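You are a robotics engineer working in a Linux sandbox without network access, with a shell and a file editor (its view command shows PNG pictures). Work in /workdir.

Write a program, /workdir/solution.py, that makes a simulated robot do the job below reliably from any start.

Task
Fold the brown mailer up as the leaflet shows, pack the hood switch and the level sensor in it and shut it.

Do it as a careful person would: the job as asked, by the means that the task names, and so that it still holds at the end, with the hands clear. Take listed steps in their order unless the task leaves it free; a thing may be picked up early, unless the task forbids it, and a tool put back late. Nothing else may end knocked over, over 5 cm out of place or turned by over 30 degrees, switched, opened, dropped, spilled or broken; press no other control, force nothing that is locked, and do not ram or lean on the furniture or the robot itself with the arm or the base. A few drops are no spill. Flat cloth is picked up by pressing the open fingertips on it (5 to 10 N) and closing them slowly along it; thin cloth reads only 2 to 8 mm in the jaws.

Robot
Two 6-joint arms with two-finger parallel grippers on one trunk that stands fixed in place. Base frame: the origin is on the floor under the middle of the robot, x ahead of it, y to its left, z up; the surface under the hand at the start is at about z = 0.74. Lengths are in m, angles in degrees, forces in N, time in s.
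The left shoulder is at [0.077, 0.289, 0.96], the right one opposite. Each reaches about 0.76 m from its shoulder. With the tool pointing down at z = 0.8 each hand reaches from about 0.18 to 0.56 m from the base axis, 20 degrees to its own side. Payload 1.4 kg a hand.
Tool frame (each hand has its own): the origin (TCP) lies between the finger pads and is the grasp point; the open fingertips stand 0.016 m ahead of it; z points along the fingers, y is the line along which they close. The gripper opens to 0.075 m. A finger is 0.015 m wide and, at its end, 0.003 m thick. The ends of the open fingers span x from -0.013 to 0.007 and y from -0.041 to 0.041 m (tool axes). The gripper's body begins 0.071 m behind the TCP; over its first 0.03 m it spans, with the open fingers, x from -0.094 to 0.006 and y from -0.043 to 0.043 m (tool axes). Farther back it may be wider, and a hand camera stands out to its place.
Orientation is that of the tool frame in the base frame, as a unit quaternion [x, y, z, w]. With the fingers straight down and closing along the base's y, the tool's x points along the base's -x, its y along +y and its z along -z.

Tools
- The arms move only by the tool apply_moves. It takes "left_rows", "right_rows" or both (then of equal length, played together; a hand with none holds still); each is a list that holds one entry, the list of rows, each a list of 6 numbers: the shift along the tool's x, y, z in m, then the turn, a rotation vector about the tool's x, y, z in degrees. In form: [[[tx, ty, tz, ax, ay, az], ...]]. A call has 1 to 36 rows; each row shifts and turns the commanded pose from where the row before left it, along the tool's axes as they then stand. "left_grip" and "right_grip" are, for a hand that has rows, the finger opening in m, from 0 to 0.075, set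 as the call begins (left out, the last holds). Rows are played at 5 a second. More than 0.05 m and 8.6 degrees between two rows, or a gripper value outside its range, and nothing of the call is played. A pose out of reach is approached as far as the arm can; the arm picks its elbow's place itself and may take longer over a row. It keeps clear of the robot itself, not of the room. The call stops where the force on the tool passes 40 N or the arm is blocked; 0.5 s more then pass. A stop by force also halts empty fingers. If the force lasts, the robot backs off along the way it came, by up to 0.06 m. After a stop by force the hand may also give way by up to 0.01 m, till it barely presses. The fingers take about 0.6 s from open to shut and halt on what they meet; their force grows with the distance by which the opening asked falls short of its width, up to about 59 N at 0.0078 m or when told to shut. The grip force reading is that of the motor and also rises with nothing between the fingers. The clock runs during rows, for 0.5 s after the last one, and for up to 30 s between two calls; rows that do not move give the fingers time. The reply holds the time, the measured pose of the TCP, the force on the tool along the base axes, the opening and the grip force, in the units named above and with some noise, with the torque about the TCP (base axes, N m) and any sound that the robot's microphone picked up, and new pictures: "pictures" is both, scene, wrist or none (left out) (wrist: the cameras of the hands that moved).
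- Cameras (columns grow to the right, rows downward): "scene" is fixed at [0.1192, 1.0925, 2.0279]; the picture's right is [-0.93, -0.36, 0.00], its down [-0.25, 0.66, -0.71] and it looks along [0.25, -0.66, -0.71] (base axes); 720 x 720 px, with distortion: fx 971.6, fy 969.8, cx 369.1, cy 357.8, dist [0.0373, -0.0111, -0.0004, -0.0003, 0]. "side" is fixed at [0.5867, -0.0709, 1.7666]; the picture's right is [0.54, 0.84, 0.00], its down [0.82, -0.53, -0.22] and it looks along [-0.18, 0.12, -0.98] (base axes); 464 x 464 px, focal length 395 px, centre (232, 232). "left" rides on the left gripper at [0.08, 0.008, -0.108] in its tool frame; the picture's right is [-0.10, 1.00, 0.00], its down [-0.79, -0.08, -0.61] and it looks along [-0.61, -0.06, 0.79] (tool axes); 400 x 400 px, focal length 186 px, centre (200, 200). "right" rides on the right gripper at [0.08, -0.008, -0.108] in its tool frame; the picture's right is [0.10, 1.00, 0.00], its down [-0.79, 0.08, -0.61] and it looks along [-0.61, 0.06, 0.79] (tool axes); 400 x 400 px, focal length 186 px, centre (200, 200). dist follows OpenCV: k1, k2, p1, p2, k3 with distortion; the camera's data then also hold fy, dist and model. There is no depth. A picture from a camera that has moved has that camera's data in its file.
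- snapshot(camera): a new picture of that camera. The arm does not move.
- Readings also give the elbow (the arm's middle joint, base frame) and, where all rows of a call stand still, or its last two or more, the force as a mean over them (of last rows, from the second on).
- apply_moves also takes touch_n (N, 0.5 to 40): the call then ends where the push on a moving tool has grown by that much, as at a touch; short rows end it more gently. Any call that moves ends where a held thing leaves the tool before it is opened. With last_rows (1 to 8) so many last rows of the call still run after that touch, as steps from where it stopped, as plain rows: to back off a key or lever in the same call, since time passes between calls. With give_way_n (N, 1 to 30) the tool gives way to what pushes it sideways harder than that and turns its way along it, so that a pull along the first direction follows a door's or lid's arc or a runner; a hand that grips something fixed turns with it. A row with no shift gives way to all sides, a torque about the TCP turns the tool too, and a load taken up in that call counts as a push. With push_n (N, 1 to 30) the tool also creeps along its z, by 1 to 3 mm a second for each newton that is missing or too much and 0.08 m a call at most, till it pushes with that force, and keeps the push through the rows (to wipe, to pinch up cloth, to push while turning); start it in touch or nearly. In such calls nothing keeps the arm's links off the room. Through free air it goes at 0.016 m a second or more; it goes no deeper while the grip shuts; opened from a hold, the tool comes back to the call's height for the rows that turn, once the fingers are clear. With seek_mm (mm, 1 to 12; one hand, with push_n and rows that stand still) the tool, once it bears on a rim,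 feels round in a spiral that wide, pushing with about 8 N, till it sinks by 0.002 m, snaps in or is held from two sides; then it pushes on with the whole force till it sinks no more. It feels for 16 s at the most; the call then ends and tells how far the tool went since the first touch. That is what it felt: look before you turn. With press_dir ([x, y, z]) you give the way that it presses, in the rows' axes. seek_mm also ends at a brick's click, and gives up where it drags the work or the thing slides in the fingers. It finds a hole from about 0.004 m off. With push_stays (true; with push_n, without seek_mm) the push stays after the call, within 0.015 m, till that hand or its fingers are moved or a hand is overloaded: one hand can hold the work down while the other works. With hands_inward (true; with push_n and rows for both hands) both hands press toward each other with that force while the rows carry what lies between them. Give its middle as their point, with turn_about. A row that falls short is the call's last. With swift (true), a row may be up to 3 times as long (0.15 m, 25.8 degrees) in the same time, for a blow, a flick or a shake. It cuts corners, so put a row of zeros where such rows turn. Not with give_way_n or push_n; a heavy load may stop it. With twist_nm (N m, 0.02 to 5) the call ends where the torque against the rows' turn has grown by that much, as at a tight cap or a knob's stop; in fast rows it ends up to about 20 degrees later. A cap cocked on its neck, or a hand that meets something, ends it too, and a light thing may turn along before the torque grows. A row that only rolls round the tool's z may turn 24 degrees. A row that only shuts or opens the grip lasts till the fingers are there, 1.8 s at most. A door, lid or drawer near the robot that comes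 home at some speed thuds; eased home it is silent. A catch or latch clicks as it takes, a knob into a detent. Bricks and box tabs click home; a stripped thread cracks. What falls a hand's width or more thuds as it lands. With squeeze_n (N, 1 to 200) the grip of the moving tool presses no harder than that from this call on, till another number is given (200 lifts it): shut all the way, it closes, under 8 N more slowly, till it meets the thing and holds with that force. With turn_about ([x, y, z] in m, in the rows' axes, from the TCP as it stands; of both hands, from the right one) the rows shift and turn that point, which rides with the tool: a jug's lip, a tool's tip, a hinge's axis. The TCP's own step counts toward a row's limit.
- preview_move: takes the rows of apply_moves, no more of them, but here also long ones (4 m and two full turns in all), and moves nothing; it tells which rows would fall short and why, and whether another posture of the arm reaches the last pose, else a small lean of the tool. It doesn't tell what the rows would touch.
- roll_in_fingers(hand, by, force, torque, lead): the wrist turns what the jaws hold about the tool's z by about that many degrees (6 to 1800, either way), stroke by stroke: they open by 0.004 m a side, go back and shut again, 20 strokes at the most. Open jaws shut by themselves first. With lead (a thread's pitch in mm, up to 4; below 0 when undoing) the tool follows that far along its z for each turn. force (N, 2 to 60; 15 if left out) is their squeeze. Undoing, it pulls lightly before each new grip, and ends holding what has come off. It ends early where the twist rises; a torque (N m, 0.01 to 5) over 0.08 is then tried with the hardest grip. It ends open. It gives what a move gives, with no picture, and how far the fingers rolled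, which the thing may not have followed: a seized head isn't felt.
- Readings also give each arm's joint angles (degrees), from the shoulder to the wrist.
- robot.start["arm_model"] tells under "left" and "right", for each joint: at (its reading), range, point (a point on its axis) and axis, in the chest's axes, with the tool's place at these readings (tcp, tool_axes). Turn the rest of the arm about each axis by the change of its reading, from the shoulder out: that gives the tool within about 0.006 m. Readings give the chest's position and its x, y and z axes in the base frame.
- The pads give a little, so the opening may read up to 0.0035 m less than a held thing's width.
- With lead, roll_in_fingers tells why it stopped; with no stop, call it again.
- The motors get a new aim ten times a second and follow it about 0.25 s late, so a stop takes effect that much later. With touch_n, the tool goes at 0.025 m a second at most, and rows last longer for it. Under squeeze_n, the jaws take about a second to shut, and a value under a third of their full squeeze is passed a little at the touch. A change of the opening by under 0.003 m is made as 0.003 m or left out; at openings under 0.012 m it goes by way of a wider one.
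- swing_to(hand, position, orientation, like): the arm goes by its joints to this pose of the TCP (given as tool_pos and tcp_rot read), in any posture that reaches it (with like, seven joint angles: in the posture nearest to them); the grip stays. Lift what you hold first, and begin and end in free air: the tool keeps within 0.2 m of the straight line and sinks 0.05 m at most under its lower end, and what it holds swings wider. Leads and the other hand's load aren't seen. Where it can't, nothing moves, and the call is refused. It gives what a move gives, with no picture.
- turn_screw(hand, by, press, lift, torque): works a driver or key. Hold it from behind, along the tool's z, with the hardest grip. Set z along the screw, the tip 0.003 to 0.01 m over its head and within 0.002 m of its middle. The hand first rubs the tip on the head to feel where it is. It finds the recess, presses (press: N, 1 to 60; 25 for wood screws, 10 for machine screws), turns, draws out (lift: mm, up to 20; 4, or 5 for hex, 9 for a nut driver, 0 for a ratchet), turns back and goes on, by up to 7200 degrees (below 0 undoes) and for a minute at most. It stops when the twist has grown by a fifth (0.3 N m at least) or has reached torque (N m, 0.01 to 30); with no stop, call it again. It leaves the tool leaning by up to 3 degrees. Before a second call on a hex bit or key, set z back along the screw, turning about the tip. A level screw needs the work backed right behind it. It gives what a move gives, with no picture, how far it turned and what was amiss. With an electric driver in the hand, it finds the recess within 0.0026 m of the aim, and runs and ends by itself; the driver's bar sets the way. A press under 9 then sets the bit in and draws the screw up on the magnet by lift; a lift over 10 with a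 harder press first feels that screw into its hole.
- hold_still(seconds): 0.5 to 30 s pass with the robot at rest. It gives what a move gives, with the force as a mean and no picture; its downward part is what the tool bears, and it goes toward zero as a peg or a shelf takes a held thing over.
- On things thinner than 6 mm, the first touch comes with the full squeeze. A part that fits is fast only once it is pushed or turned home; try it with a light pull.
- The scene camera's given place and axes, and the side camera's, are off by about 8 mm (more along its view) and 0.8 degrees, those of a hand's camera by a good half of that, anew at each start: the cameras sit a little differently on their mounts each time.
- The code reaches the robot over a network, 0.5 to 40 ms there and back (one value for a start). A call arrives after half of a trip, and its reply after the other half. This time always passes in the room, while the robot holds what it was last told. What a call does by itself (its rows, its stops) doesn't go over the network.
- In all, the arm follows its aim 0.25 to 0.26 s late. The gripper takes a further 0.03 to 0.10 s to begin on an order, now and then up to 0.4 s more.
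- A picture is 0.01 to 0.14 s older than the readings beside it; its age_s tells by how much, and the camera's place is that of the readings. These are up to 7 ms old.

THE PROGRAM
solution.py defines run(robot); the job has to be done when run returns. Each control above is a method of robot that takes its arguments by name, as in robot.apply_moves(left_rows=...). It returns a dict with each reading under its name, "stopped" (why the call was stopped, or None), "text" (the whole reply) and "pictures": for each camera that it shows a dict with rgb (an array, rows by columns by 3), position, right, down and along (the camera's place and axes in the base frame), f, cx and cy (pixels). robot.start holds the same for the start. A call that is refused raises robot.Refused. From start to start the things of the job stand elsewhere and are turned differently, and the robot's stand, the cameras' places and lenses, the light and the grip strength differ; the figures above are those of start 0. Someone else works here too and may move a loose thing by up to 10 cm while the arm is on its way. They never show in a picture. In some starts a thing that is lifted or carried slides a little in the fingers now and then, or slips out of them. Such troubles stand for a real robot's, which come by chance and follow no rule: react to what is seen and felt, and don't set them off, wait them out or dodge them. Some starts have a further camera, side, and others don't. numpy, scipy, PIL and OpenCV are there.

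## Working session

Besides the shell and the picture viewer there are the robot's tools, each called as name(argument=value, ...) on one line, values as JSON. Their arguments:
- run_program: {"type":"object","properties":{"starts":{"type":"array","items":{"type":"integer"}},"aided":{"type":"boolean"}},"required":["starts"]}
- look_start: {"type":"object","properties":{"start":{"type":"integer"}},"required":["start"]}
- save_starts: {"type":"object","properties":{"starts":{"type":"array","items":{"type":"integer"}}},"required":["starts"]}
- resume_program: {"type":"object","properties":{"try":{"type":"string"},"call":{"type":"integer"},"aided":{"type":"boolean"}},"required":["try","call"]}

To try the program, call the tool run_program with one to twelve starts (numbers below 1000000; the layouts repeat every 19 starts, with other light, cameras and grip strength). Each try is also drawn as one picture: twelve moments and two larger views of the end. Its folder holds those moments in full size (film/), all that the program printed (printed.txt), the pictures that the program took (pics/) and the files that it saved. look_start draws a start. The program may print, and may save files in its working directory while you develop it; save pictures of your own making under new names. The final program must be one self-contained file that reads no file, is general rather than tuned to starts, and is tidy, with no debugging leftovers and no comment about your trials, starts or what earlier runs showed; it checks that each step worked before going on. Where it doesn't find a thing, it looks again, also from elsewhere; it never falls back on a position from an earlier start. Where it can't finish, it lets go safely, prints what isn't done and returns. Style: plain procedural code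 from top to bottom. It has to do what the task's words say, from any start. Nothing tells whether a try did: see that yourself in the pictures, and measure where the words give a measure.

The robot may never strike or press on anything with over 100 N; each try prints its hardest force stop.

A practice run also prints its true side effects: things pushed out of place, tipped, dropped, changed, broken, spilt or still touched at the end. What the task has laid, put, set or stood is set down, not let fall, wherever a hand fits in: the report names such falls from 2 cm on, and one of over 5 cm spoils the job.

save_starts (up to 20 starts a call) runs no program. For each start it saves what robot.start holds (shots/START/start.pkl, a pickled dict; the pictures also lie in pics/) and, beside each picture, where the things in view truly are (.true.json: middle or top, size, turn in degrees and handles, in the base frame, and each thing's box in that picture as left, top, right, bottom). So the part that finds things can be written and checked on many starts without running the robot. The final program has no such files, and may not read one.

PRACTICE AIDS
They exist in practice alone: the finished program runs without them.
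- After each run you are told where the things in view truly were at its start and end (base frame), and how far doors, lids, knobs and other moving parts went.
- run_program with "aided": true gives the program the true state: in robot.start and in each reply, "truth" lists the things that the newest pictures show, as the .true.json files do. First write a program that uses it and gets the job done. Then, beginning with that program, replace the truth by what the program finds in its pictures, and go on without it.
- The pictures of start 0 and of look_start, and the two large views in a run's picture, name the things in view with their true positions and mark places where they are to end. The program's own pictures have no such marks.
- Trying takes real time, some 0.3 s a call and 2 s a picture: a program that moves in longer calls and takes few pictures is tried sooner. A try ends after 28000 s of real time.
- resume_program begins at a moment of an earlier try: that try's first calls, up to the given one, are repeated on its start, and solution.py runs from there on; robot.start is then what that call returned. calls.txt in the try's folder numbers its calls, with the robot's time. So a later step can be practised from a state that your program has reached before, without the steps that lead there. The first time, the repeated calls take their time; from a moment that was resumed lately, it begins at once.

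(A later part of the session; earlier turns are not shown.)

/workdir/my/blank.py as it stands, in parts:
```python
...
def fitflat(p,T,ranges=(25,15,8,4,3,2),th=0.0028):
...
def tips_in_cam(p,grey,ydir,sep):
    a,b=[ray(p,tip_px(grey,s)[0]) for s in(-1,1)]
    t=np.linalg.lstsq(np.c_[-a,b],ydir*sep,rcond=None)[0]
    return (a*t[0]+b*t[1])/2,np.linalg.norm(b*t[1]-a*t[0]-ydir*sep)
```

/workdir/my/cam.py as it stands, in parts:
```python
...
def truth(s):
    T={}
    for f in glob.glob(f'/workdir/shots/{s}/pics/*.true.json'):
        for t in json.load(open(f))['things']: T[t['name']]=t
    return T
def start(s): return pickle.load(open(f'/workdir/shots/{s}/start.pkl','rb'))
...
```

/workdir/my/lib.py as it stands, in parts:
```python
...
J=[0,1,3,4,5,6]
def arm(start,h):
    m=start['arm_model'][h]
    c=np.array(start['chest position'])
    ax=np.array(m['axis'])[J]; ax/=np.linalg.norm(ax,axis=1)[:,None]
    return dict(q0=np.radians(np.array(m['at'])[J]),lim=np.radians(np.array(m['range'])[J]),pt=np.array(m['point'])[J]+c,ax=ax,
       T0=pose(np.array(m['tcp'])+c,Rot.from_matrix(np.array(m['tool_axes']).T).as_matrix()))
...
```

View /workdir/my/a.png

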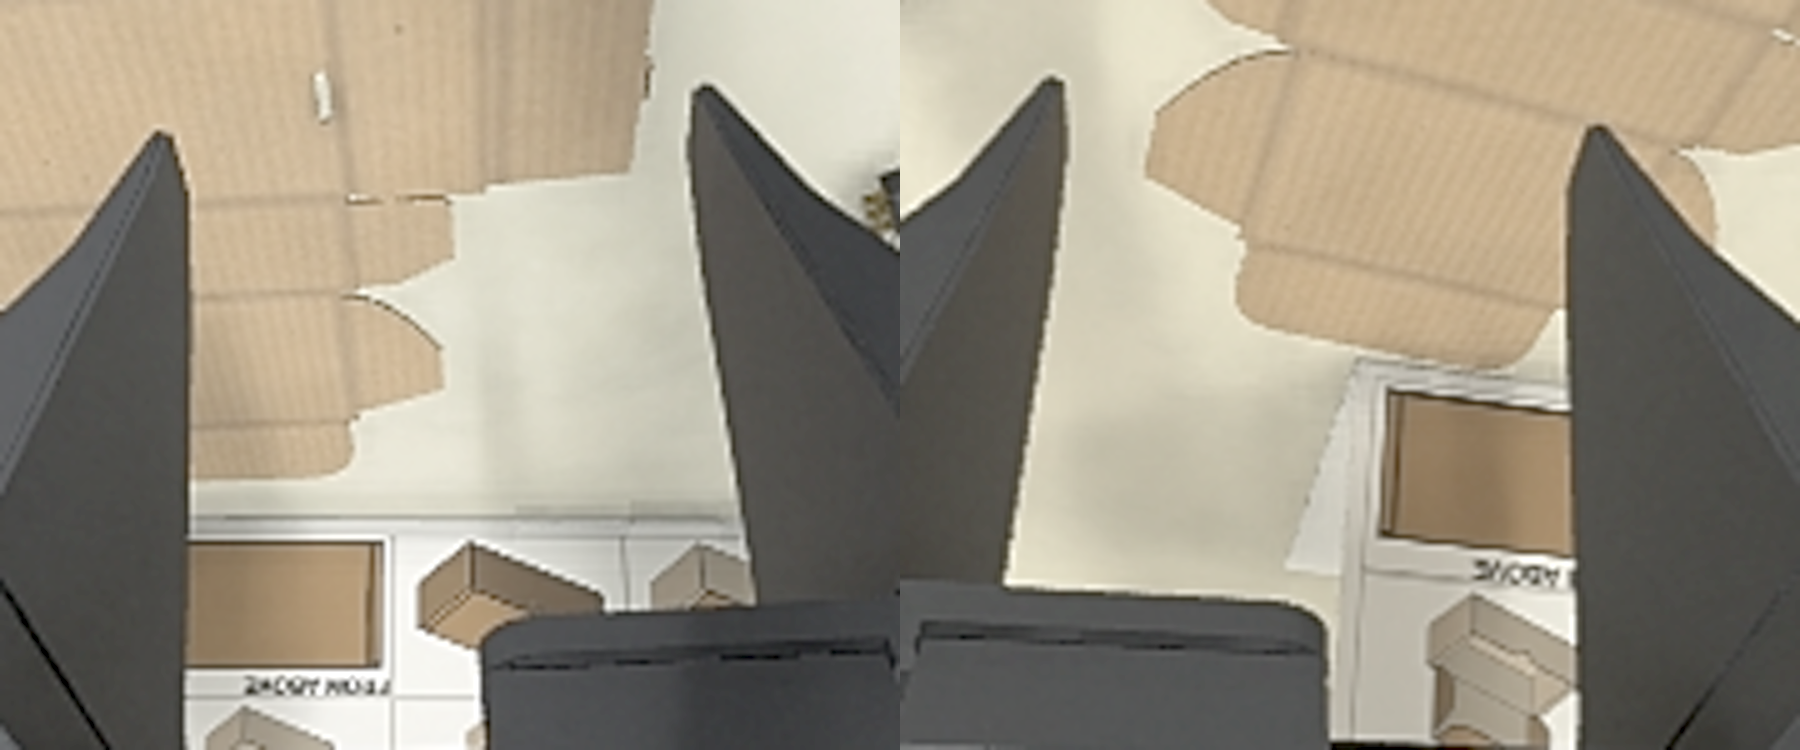

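```bash
cd /workdir; cat > my/core.py <<'E'
import numpy as np, cv2, pickle, time, json
from types import SimpleNamespace
from scipy.spatial.transform import Rotation as Rot
from scipy.ndimage import map_coordinates
np.set_printoptions(precision=4,suppress=True,linewidth=170)
HANDS=('left','right'); SIDE={'left':1,'right':-1}
JOINTS=[0,1,3,4,5,6]
STIFF=np.array([80,80,80,10,10,10.])
PLAY=np.radians([0.15,0.09,0.02,0.09,0.09,0.08])
DOWN=np.diag([-1.,1,-1])
S=SimpleNamespace()
def pose(p=(0,0,0),R=None):
    T=np.eye(4);T[:3,3]=p
    if R is not None: T[:3,:3]=R
    return T
def inv(T):
    R=T[:3,:3].T;return pose(-R@T[:3,3],R)
def rv(v): return cv2.Rodrigues(np.asarray(v,float))[0]
def logR(R): return Rot.from_matrix(R).as_rotvec()
def rx(a): return rv([np.radians(a),0,0])
def ry(a): return rv([0,np.radians(a),0])
def rz(a): return rv([0,0,np.radians(a)])
def tf(T,P): return np.asarray(P)@T[:3,:3].T+T[:3,3]
def unit(v): return np.asarray(v,float)/np.linalg.norm(v)
def gap(A,B): return np.r_[A[:3,3]-B[:3,3],logR(A[:3,:3]@B[:3,:3].T)]
def diff(A,B): return gap(A,B)*np.r_[[1000]*3,[57.3]*3]
def between(A,B,n):
    w=logR(A[:3,:3].T@B[:3,:3])
    return [pose(A[:3,3]+(B[:3,3]-A[:3,3])*k/n,A[:3,:3]@rv(w*k/n)) for k in range(1,n+1)]
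def read_pose(r,h): return pose(r[h+'_tool_pos'],Rot.from_quat(r[h+'_tcp_rot']).as_matrix())
def read_arm(start,h):
    m=start['arm_model'][h];c=np.array(start['chest position'])
    ax=np.array(m['axis'])[JOINTS];ax/=np.linalg.norm(ax,axis=1)[:,None]
    K=np.array([np.cross(np.eye(3),a) for a in ax])
    return dict(q0=np.radians(np.array(m['at'])[JOINTS]),lim=np.radians(np.array(m['range'])[JOINTS]),pt=np.array(m['point'])[JOINTS]+c,ax=ax,K=K,K2=K@K,
       T0=pose(np.array(m['tcp'])+c,Rot.from_matrix(np.array(m['tool_axes']).T).as_matrix()))
def chain(h,q):
    A=S.arm[h];a=(q-A['q0'])[:,None,None];Rs=np.eye(3)+np.sin(a)*A['K']+(1-np.cos(a))*A['K2']
    R=np.eye(3);t=np.zeros(3);ps=np.empty((6,3));ax=np.empty((6,3))
    for i in range(6):
        ps[i]=R@A['pt'][i]+t;ax[i]=R@A['ax'][i];R=R@Rs[i];t=ps[i]-R@A['pt'][i]
    T=pose(t,R)@A['T0']
    return T,np.vstack([np.cross(ax,T[:3,3]-ps).T,ax.T]),ps
def fk(h,q): return chain(h,q)[0]
WEIGHT=np.r_[1,1,1,.2,.2,.2]
def ik(h,T,q=None):
    A=S.arm[h];q=np.radians([20,30,90,50,90,0.]) if q is None else q
    for _ in range(40):
        F,Jm,_p=chain(h,q)
        e=np.r_[T[:3,3]-F[:3,3],cv2.Rodrigues(T[:3,:3]@F[:3,:3].T)[0].ravel()]*WEIGHT
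        if np.linalg.norm(e)<2e-5: break
        Jm=Jm*WEIGHT[:,None]
        d=np.linalg.solve(Jm.T@Jm+2e-5*np.eye(6),Jm.T@e)
        q=np.clip(q+d*min(1,0.4/max(abs(d))),A['lim'][:,0],A['lim'][:,1])
    return q,np.linalg.norm(e)
def band(h,q):
    T,Jm,ps=chain(h,q);ax=Jm[3:].T;m=T[:3,3]-0.1*T[:3,2]-0.04*T[:3,0]
    lev=lambda j,p: ax[j,1]*(p-ps[j])[0]-ax[j,0]*(p-ps[j])[1]
    g2=0.9*lev(1,ps[2])+0.8*lev(1,ps[3])+1.2*lev(1,m);g3=0.8*lev(2,ps[3])+1.2*lev(2,m)
    w=[0.44,0.5+1.25*abs(g2),0.6+1.0*abs(g3),1.15+4*abs(lev(3,m)),1.03+4*abs(lev(4,m)),0.95]
    return np.radians(w),np.radians([0,-0.1-0.15*g2,-0.18,0,0,0])
def take(r):
    S.n+=1;S.r=r
    for h in HANDS:
        q=ik(h,read_pose(r,h),np.radians(np.array(r[h+'_joint angles'])[JOINTS]))[0]
        S.read[h]=q;S.lag[h]=ik(h,S.cmd[h],q)[0]-q
        w,o=band(h,q);S.slack[h]=-PLAY*np.clip((S.lag[h]-o)/w,-1,1)
    if 'truth' in r: S.truth.update({t['name'].replace('brown mailer ',''):dict(t,n=S.n) for t in r['truth']})
def joints(h): return S.read[h]+S.off[h]+S.slack[h]
def tool(h): return fk(h,joints(h))
def begin(robot):
    S.robot=robot;r=robot.start;S.n=-1;S.truth={}
    S.arm={h:read_arm(r,h) for h in HANDS};S.cmd={h:read_pose(r,h) for h in HANDS}
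    S.off={h:np.zeros(6) for h in HANDS};S.read={};S.lag={};S.slack={};S.mount={};S.goal={}
    for h in HANDS: S.mount[h]=inv(read_pose(r,h))@cam_pose(r['pictures'][h])
    take(r)
def swing(h,T):
    r=S.robot.swing_to(hand=h,position=T[:3,3].tolist(),orientation=Rot.from_matrix(T[:3,:3]).as_quat().tolist());S.cmd[h]=T;take(r)
def to_row(A,B):
    D=inv(A)@B;return np.r_[D[:3,3],np.degrees(logR(D[:3,:3]))].tolist()
def play(P,**kw):
    N=max(len(v) for v in P.values());pics=kw.pop('pictures',None)
    P={h:v+[v[-1]]*(N-len(v)) for h,v in P.items()}
    for i in range(0,N,36):
        a=dict(kw)
        for h in P:
            seq=[S.cmd[h]]+P[h][i:i+36]
            a[h+'_rows']=[[to_row(x,y) for x,y in zip(seq,seq[1:])]];S.cmd[h]=seq[-1]
        if pics and i+36>=N: a['pictures']=pics
        r=S.robot.apply_moves(**a)
        bad=r['stopped'] or 'out of reach' in r['text']
        if bad:
            print('STOPPED',S.n+1,r['stopped'],[l for l in r['text'].split('\n') if 'out of reach' in l])
            for h in P: S.cmd[h]=read_pose(r,h)
        take(r)
        for k in r:
            if 'sound' in k or 'heard' in k: print('SOUND',S.n,k,r[k])
        if bad: return False
    return True
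def aims(h,way,step,turn):
    """way: poses, or (pose, force) pairs."""
    q=joints(h);cur=fk(h,q);w,o=band(h,q);f0=S.goal.get(h,(None,np.zeros(3)))[1]
    d=np.clip((S.lag[h]-o-chain(h,q)[1][:3].T@f0/STIFF)/w,-1,1);out=[];prev=S.cmd[h]
    for item in way:
        T,f=item if isinstance(item,tuple) else (item,np.zeros(3));f=np.asarray(f,float)
        e=diff(T,cur);m=max(1,int(np.ceil(max(np.linalg.norm(e[:3])/1000/step,np.linalg.norm(e[3:])/turn,np.linalg.norm(f-f0)/3))))
        for i,X in enumerate(between(cur,T,m)):
            b,err=ik(h,X,q)
            if err>1e-3: print('IK',h,round(err,4),np.degrees(b).round())
            w,o=band(h,b);k=np.clip(abs(b-q)/np.radians(0.12),0,1);d=(1-k)*d+k*np.sign(b-q);q=b
            load=chain(h,b)[1][:3].T@(f0+(f-f0)*(i+1)/m)/STIFF
            X=fk(h,b-S.off[h]+o+(w+PLAY)*d+load);e=diff(X,prev)
            out+=between(prev,X,int(max(np.linalg.norm(e[:3])/48,np.linalg.norm(e[3:])/8.4))+1);prev=X
        cur=T;f0=f
    S.goal[h]=(cur,f0)
    return out
def go(left=None,right=None,step=0.025,turn=6,rest=1,**kw):
    P={h:aims(h,t if isinstance(t,list) else [t],step,turn) for h,t in(('left',left),('right',right)) if t is not None}
    return play({h:v+[v[-1]]*rest for h,v in P.items()},**kw)
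def grip(h,w,n=3,**kw): return play({h:[S.cmd[h]]*n},**{h+'_grip':w},**kw)
def cam_pose(p): return pose(p['position'],Rot.from_matrix(np.c_[p['right'],p['down'],p['along']]).as_matrix())
def snap(c):
    r=S.robot.snapshot(camera=c);S.n+=1
    if 'truth' in r: S.truth.update({t['name'].replace('brown mailer ',''):dict(t,n=S.n) for t in r['truth']})
    p=dict(r['pictures'][c]);p['T']=tool(c)@S.mount[c] if c in HANDS else cam_pose(p)
    return p
def checkpoint(name=''):
    pickle.dump({k:v for k,v in vars(S).items() if k!='robot'},open(f'state_{S.n}.pkl','wb'));print('CHECKPOINT',S.n,name,'t',S.r['time_s'])
def restore(robot,f):
    vars(S).update(pickle.load(open('/workdir/runs/'+f,'rb')));S.robot=robot
SHORT={'front wall':'F','back wall':'B','left front ear':'lfe','right front ear':'rfe','left back ear':'lbe','right back ear':'rbe','left outer wall':'lo','left wall top':'lt','left inner wall':'li','right outer wall':'ro','right wall top':'rt','right inner wall':'ri','lid':'lid','left lid wing':'lw','right lid wing':'rw','tuck flap':'tuck'}
def angles():
    m=S.truth.get('brown mailer',{});
    return '#%d M%s,%s,t%s '%(S.n,[round(x*1000) for x in m.get('centre',[])],m.get('yaw'),m.get('tilt'))+' '.join('%s=%.0f%s'%(s,S.truth[k]['now'],'' if S.truth[k]['n']>=S.n else '?') for k,s in SHORT.items() if k in S.truth and abs(S.truth[k]['now'])>0.4)
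E
cat > my/calib.py <<'E'
from core import *
from blank import fitflat, tips_in_cam, tip_px
TIP=np.array([0.0063,0,0.0157])
def calibrate(M,views):
    """views: hand -> list of (q, picture, blank in camera)."""
    prior=np.r_[np.radians([1,1,1,2,2,2.5]),[.005]*3,np.radians([.5]*3)];prior=np.r_[prior,prior,.03,.03,.002,.1]
    x=np.zeros(28);M0=M.copy();mount0=dict(S.mount)
    tips={}
    for h in HANDS:
        t=[tips_in_cam(p,p['rgb'].mean(2),mount0[h][1,:3],0.0796) for q,p,T in views[h]]
        tips[h]=np.median([a for a,e in t if e<0.0025],0)
    def res(x):
        M=pose(M0[:3,3]+x[24:27],rz(np.degrees(x[27]))@M0[:3,:3]);out=[x/prior];E=[]
        for i,h in enumerate(HANDS):
            y=x[12*i:12*i+12];X=mount0[h]@pose(y[6:9],rv(y[9:12]))
            for q,p,T in views[h]:
                e=gap(fk(h,q+y[:6]),M@inv(T)@inv(X));out.append(e/np.r_[[.0007]*3,[.003]*3]);E.append(e)
            out.append((tf(X,tips[h])-TIP)/0.0005)
        return np.concatenate(out),M,np.array(E)
    for it in range(4):
        r=res(x)[0];J=np.stack([(res(x+np.eye(28)[k]*1e-5)[0]-r)/1e-5 for k in range(28)],1)
        w=1/(1+(r/3)**2) if it>1 else np.ones(len(r))
        x=x-np.linalg.solve((J.T*w)@J,(J.T*w)@r)
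    r,M,E=res(x)
    for i,h in enumerate(HANDS):
        y=x[12*i:12*i+12];S.off[h]=y[:6];S.mount[h]=mount0[h]@pose(y[6:9],rv(y[9:12]))
        print(h,'off',np.degrees(y[:6]).round(1),'cam',(y[6:9]*1000).round(1))
    print('calib rms',(E.std(0)*np.r_[[1000]*3,[57.3]*3]).round(2),'M',M[:3,3],np.degrees(logR(M[:3,:3]))[2])
    return M
PARK={h:pose([0.3,SIDE[h]*0.36,0.93],DOWN) for h in HANDS}
def setup(robot):
    begin(robot)
    m=S.truth['brown mailer'];M=pose([*m['centre'][:2],0.7428],rz(m['yaw']+90))
    for h in HANDS: swing(h,PARK[h])
    views={}
    for h in HANDS:
        s=SIDE[h];views[h]=[]
        for p,az,le,ro in(([-.02,.10,.13],80,15,0),([-.02,.12,.09],45,15,-20),([0,.04,.1],60,5,20),([-.04,.0,.12],20,10,0),([0.0,.08,.1],0,10,-25)):
            T=pose(M[:3,3]+np.array(p)*[1,s,1],rz(-s*az)@ry(-le)@rx(s*ro)@DOWN)
            go(**{h:T},step=0.035,turn=7.5,rest=2);p=snap(h)
            B,k,e=fitflat(p,inv(p['T'])@M,(30,25,20,15,8,4,3,2,2))
            if k>100 and e<0.4: views[h].append((joints(h),p,B))
            else: print('bad view',k,e)
        go(**{h:PARK[h]},step=0.04,turn=8)
    S.M=calibrate(M,views);S.M[2,3]-=0.0028
    checkpoint('calibrated')
def at(p,R,tip=(0,0,0.016)):
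    """Tool pose (base frame) with that tool point at p of the mailer frame."""
    return S.M@pose(np.asarray(p,float)-R@np.asarray(tip),R)
def where(h,tip=(0,0,0.016)): return (tf(inv(S.M)@tool(h),tip)*1000).round(1)
E
cat > solution.py <<'E'
import sys; sys.path.insert(0,'/workdir/my')
from calib import *
def run(robot):
    setup(robot)
    Rr=rz(60)@ry(-15)@DOWN
    Rl=rx(-25)@DOWN
    go(right=at([0,-.03,.06],Rr),left=at([.025,.225,.05],Rl),left_grip=0,right_grip=0)
    for z in(.02,.008,.004,.002,0,-.002,-.004,-.008):
        go(right=at([0,-.03,z+.003],Rr),left=at([.025,.22,z],Rl))
        print(z,where('left'),where('right'),S.r['left_contact_force'],S.r['right_contact_force'])
    go(right=(at([0,-.03,.003],Rr),[0,0,-6]),left=at([.025,.22,0.002],Rl),pictures='both')
    print(where('left'),where('right'),S.r['left_contact_force'],S.r['right_contact_force'])
    checkpoint('down')
    for v in(.212,.206,.2,.195,.19):
        go(left=at([.025,v,0.001],Rl))
        print(v,where('left'),S.r['left_contact_force'],angles())
    snap('scene')
    for z in(.004,.008,.014,.022,.035,.05):
        go(left=at([.025,.19-z*z*5,z],Rl),pictures='both')
        print(z,where('left'),S.r['left_contact_force'],angles())
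E
```

```text
(no output)
```

run_program(starts=[13], aided=true)

```text
start 13: the program ran to its end; ended at 54 s after 46 calls; force stops 0; side effects: returns box is still touched; picture: runs/006_start13/film.png
truly, at the start (base frame, m): brown mailer middle [0.34, -0.037, 0.741], turned -93.0 degrees; hood switch middle [0.396, 0.359, 0.748], turned -58.0 degrees; brown mailer inside top [0.344, -0.037, 0.743], turned -93.0 degrees; level sensor middle [0.442, -0.24, 0.748], turned -94.0 degrees; brown mailer right wall top middle [0.332, -0.184, 0.741], turned to -0.0 degrees (shut 90.0, open 0.0); brown mailer right outer wall middle [0.334, -0.153, 0.741], turned to -0.0 degrees (shut 90.0, open 0.0); brown mailer right inner wall middle [0.331, -0.214, 0.741], turned to -0.0 degrees (shut 90.0, open 0.0); brown mailer right back ear middle [0.409, -0.147, 0.741], turned to 0.0 degrees (shut 90.0, open 0.0); brown mailer right front ear middle [0.259, -0.139, 0.741], turned to -0.0 degrees (shut 90.0, open 0.0); brown mailer right lid wing middle [0.486, -0.142, 0.741], turned to 0.0 degrees (shut 90.0, open 0.0); brown mailer back wall middle [0.417, -0.041, 0.741], turned to -0.0 degrees (shut 90.0, open 0.0); brown mailer left front ear middle [0.271, 0.073, 0.741], turned to -0.0 degrees (shut 90.0, open 0.0); brown mailer front wall middle [0.264, -0.033, 0.741], turned to 0.0 degrees (shut 90.0, open 0.0); brown mailer left outer wall middle [0.346, 0.079, 0.741], turned to -0.0 degrees (shut 90.0, open 0.0); brown mailer left wall top middle [0.348, 0.11, 0.741], turned to -0.0 degrees (shut 90.0, open 0.0); brown mailer left inner wall middle [0.349, 0.139, 0.741], turned to -0.0 degrees (shut 90.0, open 0.0)
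truly, at the end (base frame, m): brown mailer middle [0.34, -0.038, 0.741], turned -93.0 degrees; hood switch middle [0.396, 0.359, 0.748], turned -58.0 degrees; brown mailer inside top [0.344, -0.038, 0.743], turned -93.0 degrees; level sensor middle [0.442, -0.24, 0.748], turned -94.0 degrees; brown mailer left inner wall middle [0.35, 0.139, 0.742], turned to 0.6 degrees (shut 90.0, open 0.0); brown mailer left wall top middle [0.348, 0.109, 0.742], turned to 0.4 degrees (shut 90.0, open 0.0); brown mailer front wall middle [0.264, -0.033, 0.742], turned to 0.0 degrees (shut 90.0, open 0.0); brown mailer right outer wall middle [0.334, -0.153, 0.742], turned to 0.0 degrees (shut 90.0, open 0.0); brown mailer back wall middle [0.417, -0.042, 0.742], turned to 0.0 degrees (shut 90.0, open 0.0); brown mailer left outer wall middle [0.347, 0.078, 0.742], turned to 0.2 degrees (shut 90.0, open 0.0); brown mailer right front ear middle [0.259, -0.139, 0.742], turned to 0.0 degrees (shut 90.0, open 0.0); brown mailer right back ear middle [0.409, -0.148, 0.742], turned to 0.0 degrees (shut 90.0, open 0.0); brown mailer left back ear middle [0.421, 0.064, 0.742], turned to 0.0 degrees (shut 90.0, open 0.0); brown mailer right wall top middle [0.332, -0.184, 0.742], turned to -0.0 degrees (shut 90.0, open 0.0); brown mailer left front ear middle [0.271, 0.072, 0.742], turned to 0.0 degrees (shut 90.0, open 0.0); brown mailer right inner wall middle [0.33, -0.214, 0.742], turned to -0.0 degrees (shut 90.0, open 0.0)
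truly, parts that move: brown mailer right wall top turns from 90 (shut) to 0 (open) degrees: -0 at the start, -0 to -0 on the way, -0 at the end; brown mailer right outer wall turns from 90 (shut) to 0 (open) degrees: -0 at the start, -0 to -0 on the way, 0 at the end; brown mailer right inner wall turns from 90 (shut) to 0 (open) degrees: -0 at the start, -0 to -0 on the way, -0 at the end; brown mailer right back ear turns from 90 (shut) to 0 (open) degrees: 0 at the start, 0 to 0 on the way, 0 at the end; brown mailer right front ear turns from 90 (shut) to 0 (open) degrees: -0 at the start, -0 to -0 on the way, 0 at the end; brown mailer right lid wing turns from 90 (shut) to 0 (open) degrees: 0 at the start, 0 to 0 on the way, 0 at the end; brown mailer back wall turns from 90 (shut) to 0 (open) degrees: -0 at the start, -0 to -0 on the way, 0 at the end; brown mailer left front ear turns from 90 (shut) to 0 (open) degrees: -0 at the start, -0 to -0 on the way, 0 at the end
left off [-0.8  0.4 -0.2  0.4 -2.1  1.4] cam [ 1.1 -2.5 -4.9]
right off [-0.3 -0.1  0.3  0.1  1.  -1.5] cam [ 0.8  0.5 -5.8]
calib rms [0.42 0.52 0.43 0.14 0.06 0.14] M [ 0.34   -0.0412  0.7427] -3.1160092548370657
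CHECKPOINT 24 calibrated t 31.6
0.02 [ 23.9 220.9  17.5] [ -3.9 -33.8  20.3] [2.1, 1.6, 3.2] [-0.4, -0.3, 2.6]
0.008 [ 24.3 219.6   6.3] [  0.2 -30.4  11. ] [1.2, 1.2, 3.4] [-4.8, -4.7, 3.0]
0.004 [ 25.9 219.4   4.7] [  3.3 -27.2   8.6] [0.9, -0.1, 4.5] [-2.6, -3.3, 3.5]
0.002 [ 23.5 220.7   0.4] [  0.2 -29.8   4.8] [-1.8, -1.1, 3.5] [1.4, -0.1, 4.1]
0 [ 25.5 219.3  -0.2] [  0.1 -29.5   4.8] [7.7, 0.5, -2.7] [-6.5, -5.1, 3.8]
-0.002 [ 26.6 220.4  -0.5] [ -0.1 -29.9   4.4] [1.7, -0.5, 5.7] [2.9, 0.1, 9.3]
-0.004 [ 26.1 219.7  -0.7] [  0.4 -30.1   4.2] [-7.1, 2.4, 6.6] [-0.6, -1.3, 10.1]
-0.008 [ 26.2 219.7  -1. ] [  0.6 -30.4   4. ] [-8.5, 3.0, 10.1] [1.3, -1.0, 12.0]
[ 28.2 219.8   2.9] [ -0.4 -29.9   3.8] [1.3, 0.0, -4.3] [2.1, 1.7, 12.4]
CHECKPOINT 34 down t 43.8
0.212 [ 23.9 209.9   1. ] [-5.0, 1.8, 2.7] #35 M[340, -37, 741],-93.0,t0 
0.206 [ 23.9 204.7  -0.4] [-6.7, 2.6, 3.8] #36 M[340, -37, 741],-93.0,t0 
0.2 [ 25.4 205.2  -0.4] [2.8, 3.9, -4.5] #37 M[340, -37, 741],-93.0,t0 
0.195 [ 25.8 204.6  -0.3] [0.7, 6.1, -1.7] #38 M[340, -37, 741],-93.0,t0 
0.19 [ 25.6 203.9  -0.4] [-7.5, 8.6, 5.3] #39 M[340, -37, 741],-93.0,t0 
0.004 [ 25.7 204.   -0.4] [-1.0, 7.7, -2.2] #41 M[340, -37, 741],-93.0,t0 
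0.008 [ 26.4 203.6   2.5] [3.2, 5.8, -5.1] #42 M[340, -38, 741],-93.0,t0 lo=1
0.014 [ 26.8 202.6  11.4] [0.6, 6.1, -5.3] #43 M[340, -38, 741],-93.0,t0 lo=2 lt=4 li=4
0.022 [ 24.4 184.3  22.7] [-2.0, 0.7, -4.2] #44 M[340, -38, 741],-93.0,t0 li=1
0.035 [ 27.1 184.1  36.6] [-1.5, 1.4, -5.1] #45 M[340, -38, 741],-93.0,t0 li=1
0.05 [ 26.5 175.3  51.4] [-1.0, 1.8, -4.2] #46 M[340, -38, 741],-93.0,t0 li=1
```

```bash
cd /workdir; cat > solution.py <<'E'
import sys; sys.path.insert(0,'/workdir/my')
from calib import *
def run(robot):
    restore(robot,'006_start13/state_34.pkl')
    tip=(0,.02,.016)
    go(left=at([.025,.225,.02],rx(-25)@DOWN),left_grip=0.04)
    for lean in(10,25,45):
        Rl=rx(-lean)@DOWN
        go(left=[at([.025,.22,.015],Rl,tip),at([.025,.215,.003],Rl,tip)])
        go(left=(at([.025,.212,.0],Rl,tip),[0,0,-2]));print('lean',lean,where('left',tip))
        z0=where('left',tip)[2]/1000
        for v,f in((.205,0),(.202,1.5),(.2,3)):
            go(left=(at([.025,v,z0],Rl,tip),[0,-f,-2]))
            print(v,where('left',tip),S.r['left_contact_force'],angles())
        for z in(.002,.005,.01,.02,.03):
            go(left=(at([.025,.201-z*z*5,z0+z],Rl,tip),[0,-2,0]))
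            print(z,where('left',tip),S.r['left_contact_force'],angles())
        snap('scene');snap('left')
        go(left=at([.025,.23,.03],Rl,tip));print(angles())
E
```

```text
(no output)
```

resume_program(try="runs/006_start13", call=34, aided=true)

```text
start 13: the program ran to its end; ended at 78 s after 40 calls; force stops 0; side effects: returns box is still touched; picture: runs/007_start13/film.png
truly, at the start (base frame, m): brown mailer middle [0.34, -0.037, 0.741], turned -93.0 degrees; hood switch middle [0.396, 0.359, 0.748], turned -58.0 degrees; brown mailer inside top [0.344, -0.037, 0.743], turned -93.0 degrees; level sensor middle [0.442, -0.24, 0.748], turned -94.0 degrees; brown mailer right wall top middle [0.332, -0.184, 0.741], turned to -0.0 degrees (shut 90.0, open 0.0); brown mailer right outer wall middle [0.334, -0.153, 0.741], turned to -0.0 degrees (shut 90.0, open 0.0); brown mailer right inner wall middle [0.331, -0.214, 0.741], turned to -0.0 degrees (shut 90.0, open 0.0); brown mailer right back ear middle [0.409, -0.147, 0.741], turned to 0.0 degrees (shut 90.0, open 0.0); brown mailer right front ear middle [0.259, -0.139, 0.741], turned to -0.0 degrees (shut 90.0, open 0.0); brown mailer right lid wing middle [0.486, -0.142, 0.741], turned to 0.0 degrees (shut 90.0, open 0.0); brown mailer back wall middle [0.417, -0.041, 0.741], turned to -0.0 degrees (shut 90.0, open 0.0); brown mailer left front ear middle [0.271, 0.073, 0.741], turned to -0.0 degrees (shut 90.0, open 0.0); brown mailer front wall middle [0.264, -0.033, 0.741], turned to 0.0 degrees (shut 90.0, open 0.0); brown mailer left outer wall middle [0.346, 0.079, 0.741], turned to -0.0 degrees (shut 90.0, open 0.0); brown mailer left wall top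 middle [0.348, 0.11, 0.741], turned to -0.0 degrees (shut 90.0, open 0.0); brown mailer left inner wall middle [0.349, 0.139, 0.741], turned to -0.0 degrees (shut 90.0, open 0.0)
truly, at the end (base frame, m): brown mailer middle [0.341, -0.039, 0.741], turned -94.0 degrees; hood switch middle [0.396, 0.359, 0.748], turned -58.0 degrees; brown mailer inside top [0.345, -0.039, 0.743], turned -94.0 degrees; level sensor middle [0.442, -0.24, 0.748], turned -94.0 degrees; brown mailer left inner wall middle [0.352, 0.137, 0.742], turned to 0.0 degrees (shut 90.0, open 0.0); brown mailer front wall middle [0.265, -0.034, 0.742], turned to 0.0 degrees (shut 90.0, open 0.0); brown mailer right outer wall middle [0.333, -0.155, 0.742], turned to 0.0 degrees (shut 90.0, open 0.0); brown mailer back wall middle [0.417, -0.044, 0.741], turned to 0.0 degrees (shut 90.0, open 0.0); brown mailer left wall top middle [0.35, 0.108, 0.742], turned to -0.0 degrees (shut 90.0, open 0.0); brown mailer right front ear middle [0.259, -0.14, 0.742], turned to 0.0 degrees (shut 90.0, open 0.0); brown mailer right back ear middle [0.409, -0.15, 0.742], turned to 0.0 degrees (shut 90.0, open 0.0); brown mailer right wall top middle [0.331, -0.186, 0.742], turned to -0.0 degrees (shut 90.0, open 0.0); brown mailer left outer wall middle [0.348, 0.077, 0.742], turned to 0.0 degrees (shut 90.0, open 0.0); brown mailer left back ear middle [0.422, 0.062, 0.742], turned to 0.0 degrees (shut 90.0, open 0.0); brown mailer right inner wall middle [0.329, -0.215, 0.742], turned to -0.0 degrees (shut 90.0, open 0.0); brown mailer left front ear middle [0.273, 0.072, 0.742], turned to 0.0 degrees (shut 90.0, open 0.0)
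truly, parts that move: brown mailer right wall top turns from 90 (shut) to 0 (open) degrees: -0 at the start, -0 to -0 on the way, -0 at the end; brown mailer right outer wall turns from 90 (shut) to 0 (open) degrees: -0 at the start, -0 to -0 on the way, 0 at the end; brown mailer right inner wall turns from 90 (shut) to 0 (open) degrees: -0 at the start, -0 to -0 on the way, -0 at the end; brown mailer right back ear turns from 90 (shut) to 0 (open) degrees: 0 at the start, 0 to 0 on the way, 0 at the end; brown mailer right front ear turns from 90 (shut) to 0 (open) degrees: -0 at the start, -0 to -0 on the way, 0 at the end; brown mailer right lid wing turns from 90 (shut) to 0 (open) degrees: 0 at the start, 0 to 0 on the way, 0 at the end; brown mailer back wall turns from 90 (shut) to 0 (open) degrees: -0 at the start, -0 to -0 on the way, 0 at the end; brown mailer left front ear turns from 90 (shut) to 0 (open) degrees: -0 at the start, -0 to -0 on the way, 0 at the end
lean 10 [ 17.8 215.5  -0.7]
0.205 [ 17.6 214.5  -0.8] [-7.4, 7.2, 5.9] #38 M[340, -37, 741],-93.0,t0 
0.202 [ 19.6 206.5  -0.5] [-6.4, 6.1, 5.1] #39 M[340, -37, 741],-93.0,t0 
0.2 [ 20.7 202.4  -0.7] [-6.7, 7.8, 3.7] #40 M[340, -37, 741],-93.0,t0 
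0.002 [ 20.4 202.6  -0.2] [3.7, 1.9, -3.0] #41 M[340, -37, 741],-93.0,t0 
0.005 [ 22.2 201.9   0.9] [-2.2, 2.1, -5.0] #42 M[340, -38, 741],-93.0,t0 lo=1
0.01 [ 23.2 201.4   9.2] [-1.6, 2.7, -4.1] #43 M[341, -38, 741],-94.0,t0 lo=3 lt=2 li=1
0.02 [ 23.4 199.6  19.5] [-0.7, 3.3, -4.8] #44 M[341, -38, 741],-94.0,t0 lo=6 lt=4 li=4
0.03 [ 23.5 197.7  29.2] [0.4, 3.8, -4.0] #45 M[341, -38, 741],-94.0,t0 lo=9 lt=6 li=6
#48 M[341, -38, 741],-94.0,t0 
lean 25 [ 25.9 216.3  -0.1]
0.205 [ 25.8 215.9  -0.2] [-6.4, 7.2, 7.1] #51 M[341, -38, 741],-94.0,t0 
0.202 [ 25.8 215.1   0.1] [-1.3, 9.6, 10.5] #52 M[341, -38, 741],-94.0,t0 
0.2 [ 26.  214.5   0.2] [-1.5, 10.3, 9.8] #53 M[341, -38, 741],-94.0,t0 
0.002 [ 24.9 200.7   1.5] [1.5, 3.0, -0.4] #54 M[341, -39, 741],-94.0,t0 
0.005 [ 25.6 195.5   8.2] [2.4, -0.3, -4.4] #55 M[341, -39, 741],-94.0,t0 
0.01 [ 28.8 194.4  13.9] [0.0, 1.3, -4.9] #56 M[341, -39, 741],-94.0,t0 
0.02 [ 28.1 190.9  22.9] [6.1, -1.1, -3.3] #57 M[341, -39, 741],-94.0,t0 
0.03 [ 29.  190.9  33.1] [0.3, 0.3, -4.4] #58 M[341, -39, 741],-94.0,t0 
#61 M[341, -39, 741],-94.0,t0 
lean 45 [ 25.4 212.    0.6]
0.205 [ 26.1 211.1   1. ] [6.8, 3.8, -1.7] #64 M[341, -39, 741],-94.0,t0 
0.202 [ 27.4 207.8   0.5] [-0.7, 6.4, 6.8] #65 M[341, -39, 741],-94.0,t0 
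0.2 [ 28.4 200.2   0.9] [1.6, 5.1, 5.4] #66 M[341, -39, 741],-94.0,t0 
0.002 [ 25.1 201.2   1.9] [6.0, 2.0, -4.9] #67 M[341, -39, 741],-94.0,t0 
0.005 [ 23.7 196.9   6.2] [7.4, 1.0, -4.3] #68 M[341, -39, 741],-94.0,t0 
0.01 [ 23.  198.6  10.1] [5.9, -1.6, -4.3] #69 M[341, -39, 741],-94.0,t0 
0.02 [ 26.4 198.3  21.5] [7.5, 0.3, -4.7] #70 M[341, -39, 741],-94.0,t0 
0.03 [ 24.6 191.8  31.3] [2.6, 1.1, -4.3] #71 M[341, -39, 741],-94.0,t0 
#74 M[341, -39, 741],-94.0,t0
```

```bash
cd /workdir; cat > solution.py <<'E'
import sys; sys.path.insert(0,'/workdir/my')
from calib import *
def arc(r,a,u=0.0): return [u,.088+r*np.cos(np.radians(a)),.0014+r*np.sin(np.radians(a))]
def run(robot):
    restore(robot,'006_start13/state_34.pkl')
    tip=(0,.02,.016)
    go(left=at([.025,.225,.02],rx(-25)@DOWN),left_grip=0.04)
    Rl=rx(-8)@DOWN
    go(left=[at([.025,.22,.015],Rl,tip),at([.025,.21,.004],Rl,tip)])
    go(left=at([.025,.207,.0],Rl,tip));print(where('left',tip))
    go(left=(at([.025,.202,0],Rl,tip),[0,-2,0]));print(where('left',tip))
    for a,le in((6,8),(12,10),(20,20),(30,35),(40,45)):
        go(left=(at(arc(.113,a,.025),rx(-le)@DOWN,tip),[0,-1.5,0]),step=.006,turn=3)
        print(a,where('left',tip),S.r['left_contact_force'],angles())
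    snap('scene');snap('left')
    go(left=at(arc(.095,45,.02),rx(-45)@DOWN,tip),step=.006,turn=3);print(angles())
    snap('scene');snap('left')
    go(left=at(arc(.085,50,.01),rx(-40)@DOWN,(0,.005,.016)),step=.006,turn=3,left_grip=0.01);print(angles())
    snap('scene');snap('left')
    checkpoint('under')
    for a in(70,90):
        go(left=at(arc(.085,a,.01),rx(-(90-a))@DOWN),step=.006,turn=3);print(a,where('left'),angles())
    snap('scene');snap('left')
    grip('left',.075);print(angles())
    go(left=at(arc(.14,70,.01),DOWN));print(angles())
    for t in(1,3,10): take(robot.hold_still(seconds=t));print(angles())
    snap('scene');snap('left')
E
```

```text
(no output)
```

resume_program(try="runs/006_start13", call=34, aided=true)

```text
start 13: the program ran to its end; ended at 81 s after 28 calls; force stops 0; side effects: returns box is still touched; picture: runs/008_start13/film.png
truly, at the start (base frame, m): brown mailer middle [0.34, -0.037, 0.741], turned -93.0 degrees; hood switch middle [0.396, 0.359, 0.748], turned -58.0 degrees; brown mailer inside top [0.344, -0.037, 0.743], turned -93.0 degrees; level sensor middle [0.442, -0.24, 0.748], turned -94.0 degrees; brown mailer right wall top middle [0.332, -0.184, 0.741], turned to -0.0 degrees (shut 90.0, open 0.0); brown mailer right outer wall middle [0.334, -0.153, 0.741], turned to -0.0 degrees (shut 90.0, open 0.0); brown mailer right inner wall middle [0.331, -0.214, 0.741], turned to -0.0 degrees (shut 90.0, open 0.0); brown mailer right back ear middle [0.409, -0.147, 0.741], turned to 0.0 degrees (shut 90.0, open 0.0); brown mailer right front ear middle [0.259, -0.139, 0.741], turned to -0.0 degrees (shut 90.0, open 0.0); brown mailer right lid wing middle [0.486, -0.142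, 0.741], turned to 0.0 degrees (shut 90.0, open 0.0); brown mailer back wall middle [0.417, -0.041, 0.741], turned to -0.0 degrees (shut 90.0, open 0.0); brown mailer left front ear middle [0.271, 0.073, 0.741], turned to -0.0 degrees (shut 90.0, open 0.0); brown mailer front wall middle [0.264, -0.033, 0.741], turned to 0.0 degrees (shut 90.0, open 0.0); brown mailer left outer wall middle [0.346, 0.079, 0.741], turned to -0.0 degrees (shut 90.0, open 0.0); brown mailer left wall top middle [0.348, 0.11, 0.741], turned to -0.0 degrees (shut 90.0, open 0.0); brown mailer left inner wall middle [0.349, 0.139, 0.741], turned to -0.0 degrees (shut 90.0, open 0.0)
truly, at the end (base frame, m): brown mailer middle [0.34, -0.037, 0.741], turned -93.0 degrees; hood switch middle [0.396, 0.359, 0.748], turned -58.0 degrees; brown mailer inside top [0.344, -0.037, 0.743], turned -93.0 degrees; level sensor middle [0.442, -0.24, 0.748], turned -94.0 degrees; brown mailer front wall middle [0.264, -0.033, 0.741], turned to 0.0 degrees (shut 90.0, open 0.0); brown mailer right outer wall middle [0.334, -0.153, 0.742], turned to 0.0 degrees (shut 90.0, open 0.0); brown mailer back wall middle [0.417, -0.041, 0.741], turned to 0.0 degrees (shut 90.0, open 0.0); brown mailer right front ear middle [0.259, -0.139, 0.742], turned to 0.0 degrees (shut 90.0, open 0.0); brown mailer right back ear middle [0.409, -0.147, 0.742], turned to 0.0 degrees (shut 90.0, open 0.0); brown mailer right wall top middle [0.332, -0.184, 0.742], turned to -0.0 degrees (shut 90.0, open 0.0); brown mailer right inner wall middle [0.331, -0.214, 0.742], turned to -0.0 degrees (shut 90.0, open 0.0); brown mailer left wall top middle [0.348, 0.11, 0.742], turned to 0.1 degrees (shut 90.0, open 0.0); brown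 mailer left outer wall middle [0.346, 0.079, 0.742], turned to 0.0 degrees (shut 90.0, open 0.0); brown mailer left inner wall middle [0.349, 0.139, 0.742], turned to 0.3 degrees (shut 90.0, open 0.0); brown mailer left front ear middle [0.271, 0.073, 0.742], turned to 0.0 degrees (shut 90.0, open 0.0); brown mailer lid middle [0.491, -0.045, 0.741], turned to -0.0 degrees (shut 90.0, open 0.0)
truly, parts that move: brown mailer right wall top turns from 90 (shut) to 0 (open) degrees: -0 at the start, -0 to -0 on the way, -0 at the end; brown mailer right outer wall turns from 90 (shut) to 0 (open) degrees: -0 at the start, -0 to -0 on the way, 0 at the end; brown mailer right inner wall turns from 90 (shut) to 0 (open) degrees: -0 at the start, -0 to -0 on the way, -0 at the end; brown mailer right back ear turns from 90 (shut) to 0 (open) degrees: 0 at the start, 0 to 0 on the way, 0 at the end; brown mailer right front ear turns from 90 (shut) to 0 (open) degrees: -0 at the start, -0 to -0 on the way, 0 at the end; brown mailer right lid wing turns from 90 (shut) to 0 (open) degrees: 0 at the start, 0 to 0 on the way, 0 at the end; brown mailer back wall turns from 90 (shut) to 0 (open) degrees: -0 at the start, -0 to -0 on the way, 0 at the end; brown mailer left front ear turns from 90 (shut) to 0 (open) degrees: -0 at the start, -0 to -0 on the way, 0 at the end
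[ 26.1 207.   -0.8]
[ 26.3 202.6  -0.7]
6 [ 26.8 201.9  14.3] [3.7, 3.0, -3.9] #39 M[340, -37, 741],-93.0,t0 lo=5 lt=3 li=2
12 [ 26.5 201.3  21.7] [5.5, -1.1, -3.8] #40 M[340, -37, 741],-93.0,t0 lo=7 lt=4 li=4
20 [ 27.6 187.3  42.1] [7.2, -2.8, -2.0] #41 M[340, -37, 741],-93.0,t0 
30 [ 27.4 180.7  60. ] [7.3, -2.0, -1.8] #42 M[340, -37, 741],-93.0,t0 
40 [ 25.8 170.9  77.6] [4.9, -0.8, 0.0] #43 M[340, -37, 741],-93.0,t0 
#46 M[340, -37, 741],-93.0,t0 
#49 M[340, -37, 741],-93.0,t0 
CHECKPOINT 51 under t 58.4
70 [  8.8 115.5  81.7] #52 M[340, -37, 741],-93.0,t0 
STOPPED 53 None ['left hand out of reach, approached as far as the arm can: row 7 (row 7: the arm would meet the other arm; short by 0.004 m and 2.0 degrees)']
90 [10.2 89.4 85.7] #53 M[340, -37, 741],-93.0,t0 
#56 M[340, -37, 741],-93.0,t0 
#57 M[340, -37, 741],-93.0,t0 
#58 M[340, -37, 741],-93.0,t0 
#59 M[340, -37, 741],-93.0,t0 
#60 M[340, -37, 741],-93.0,t0
```

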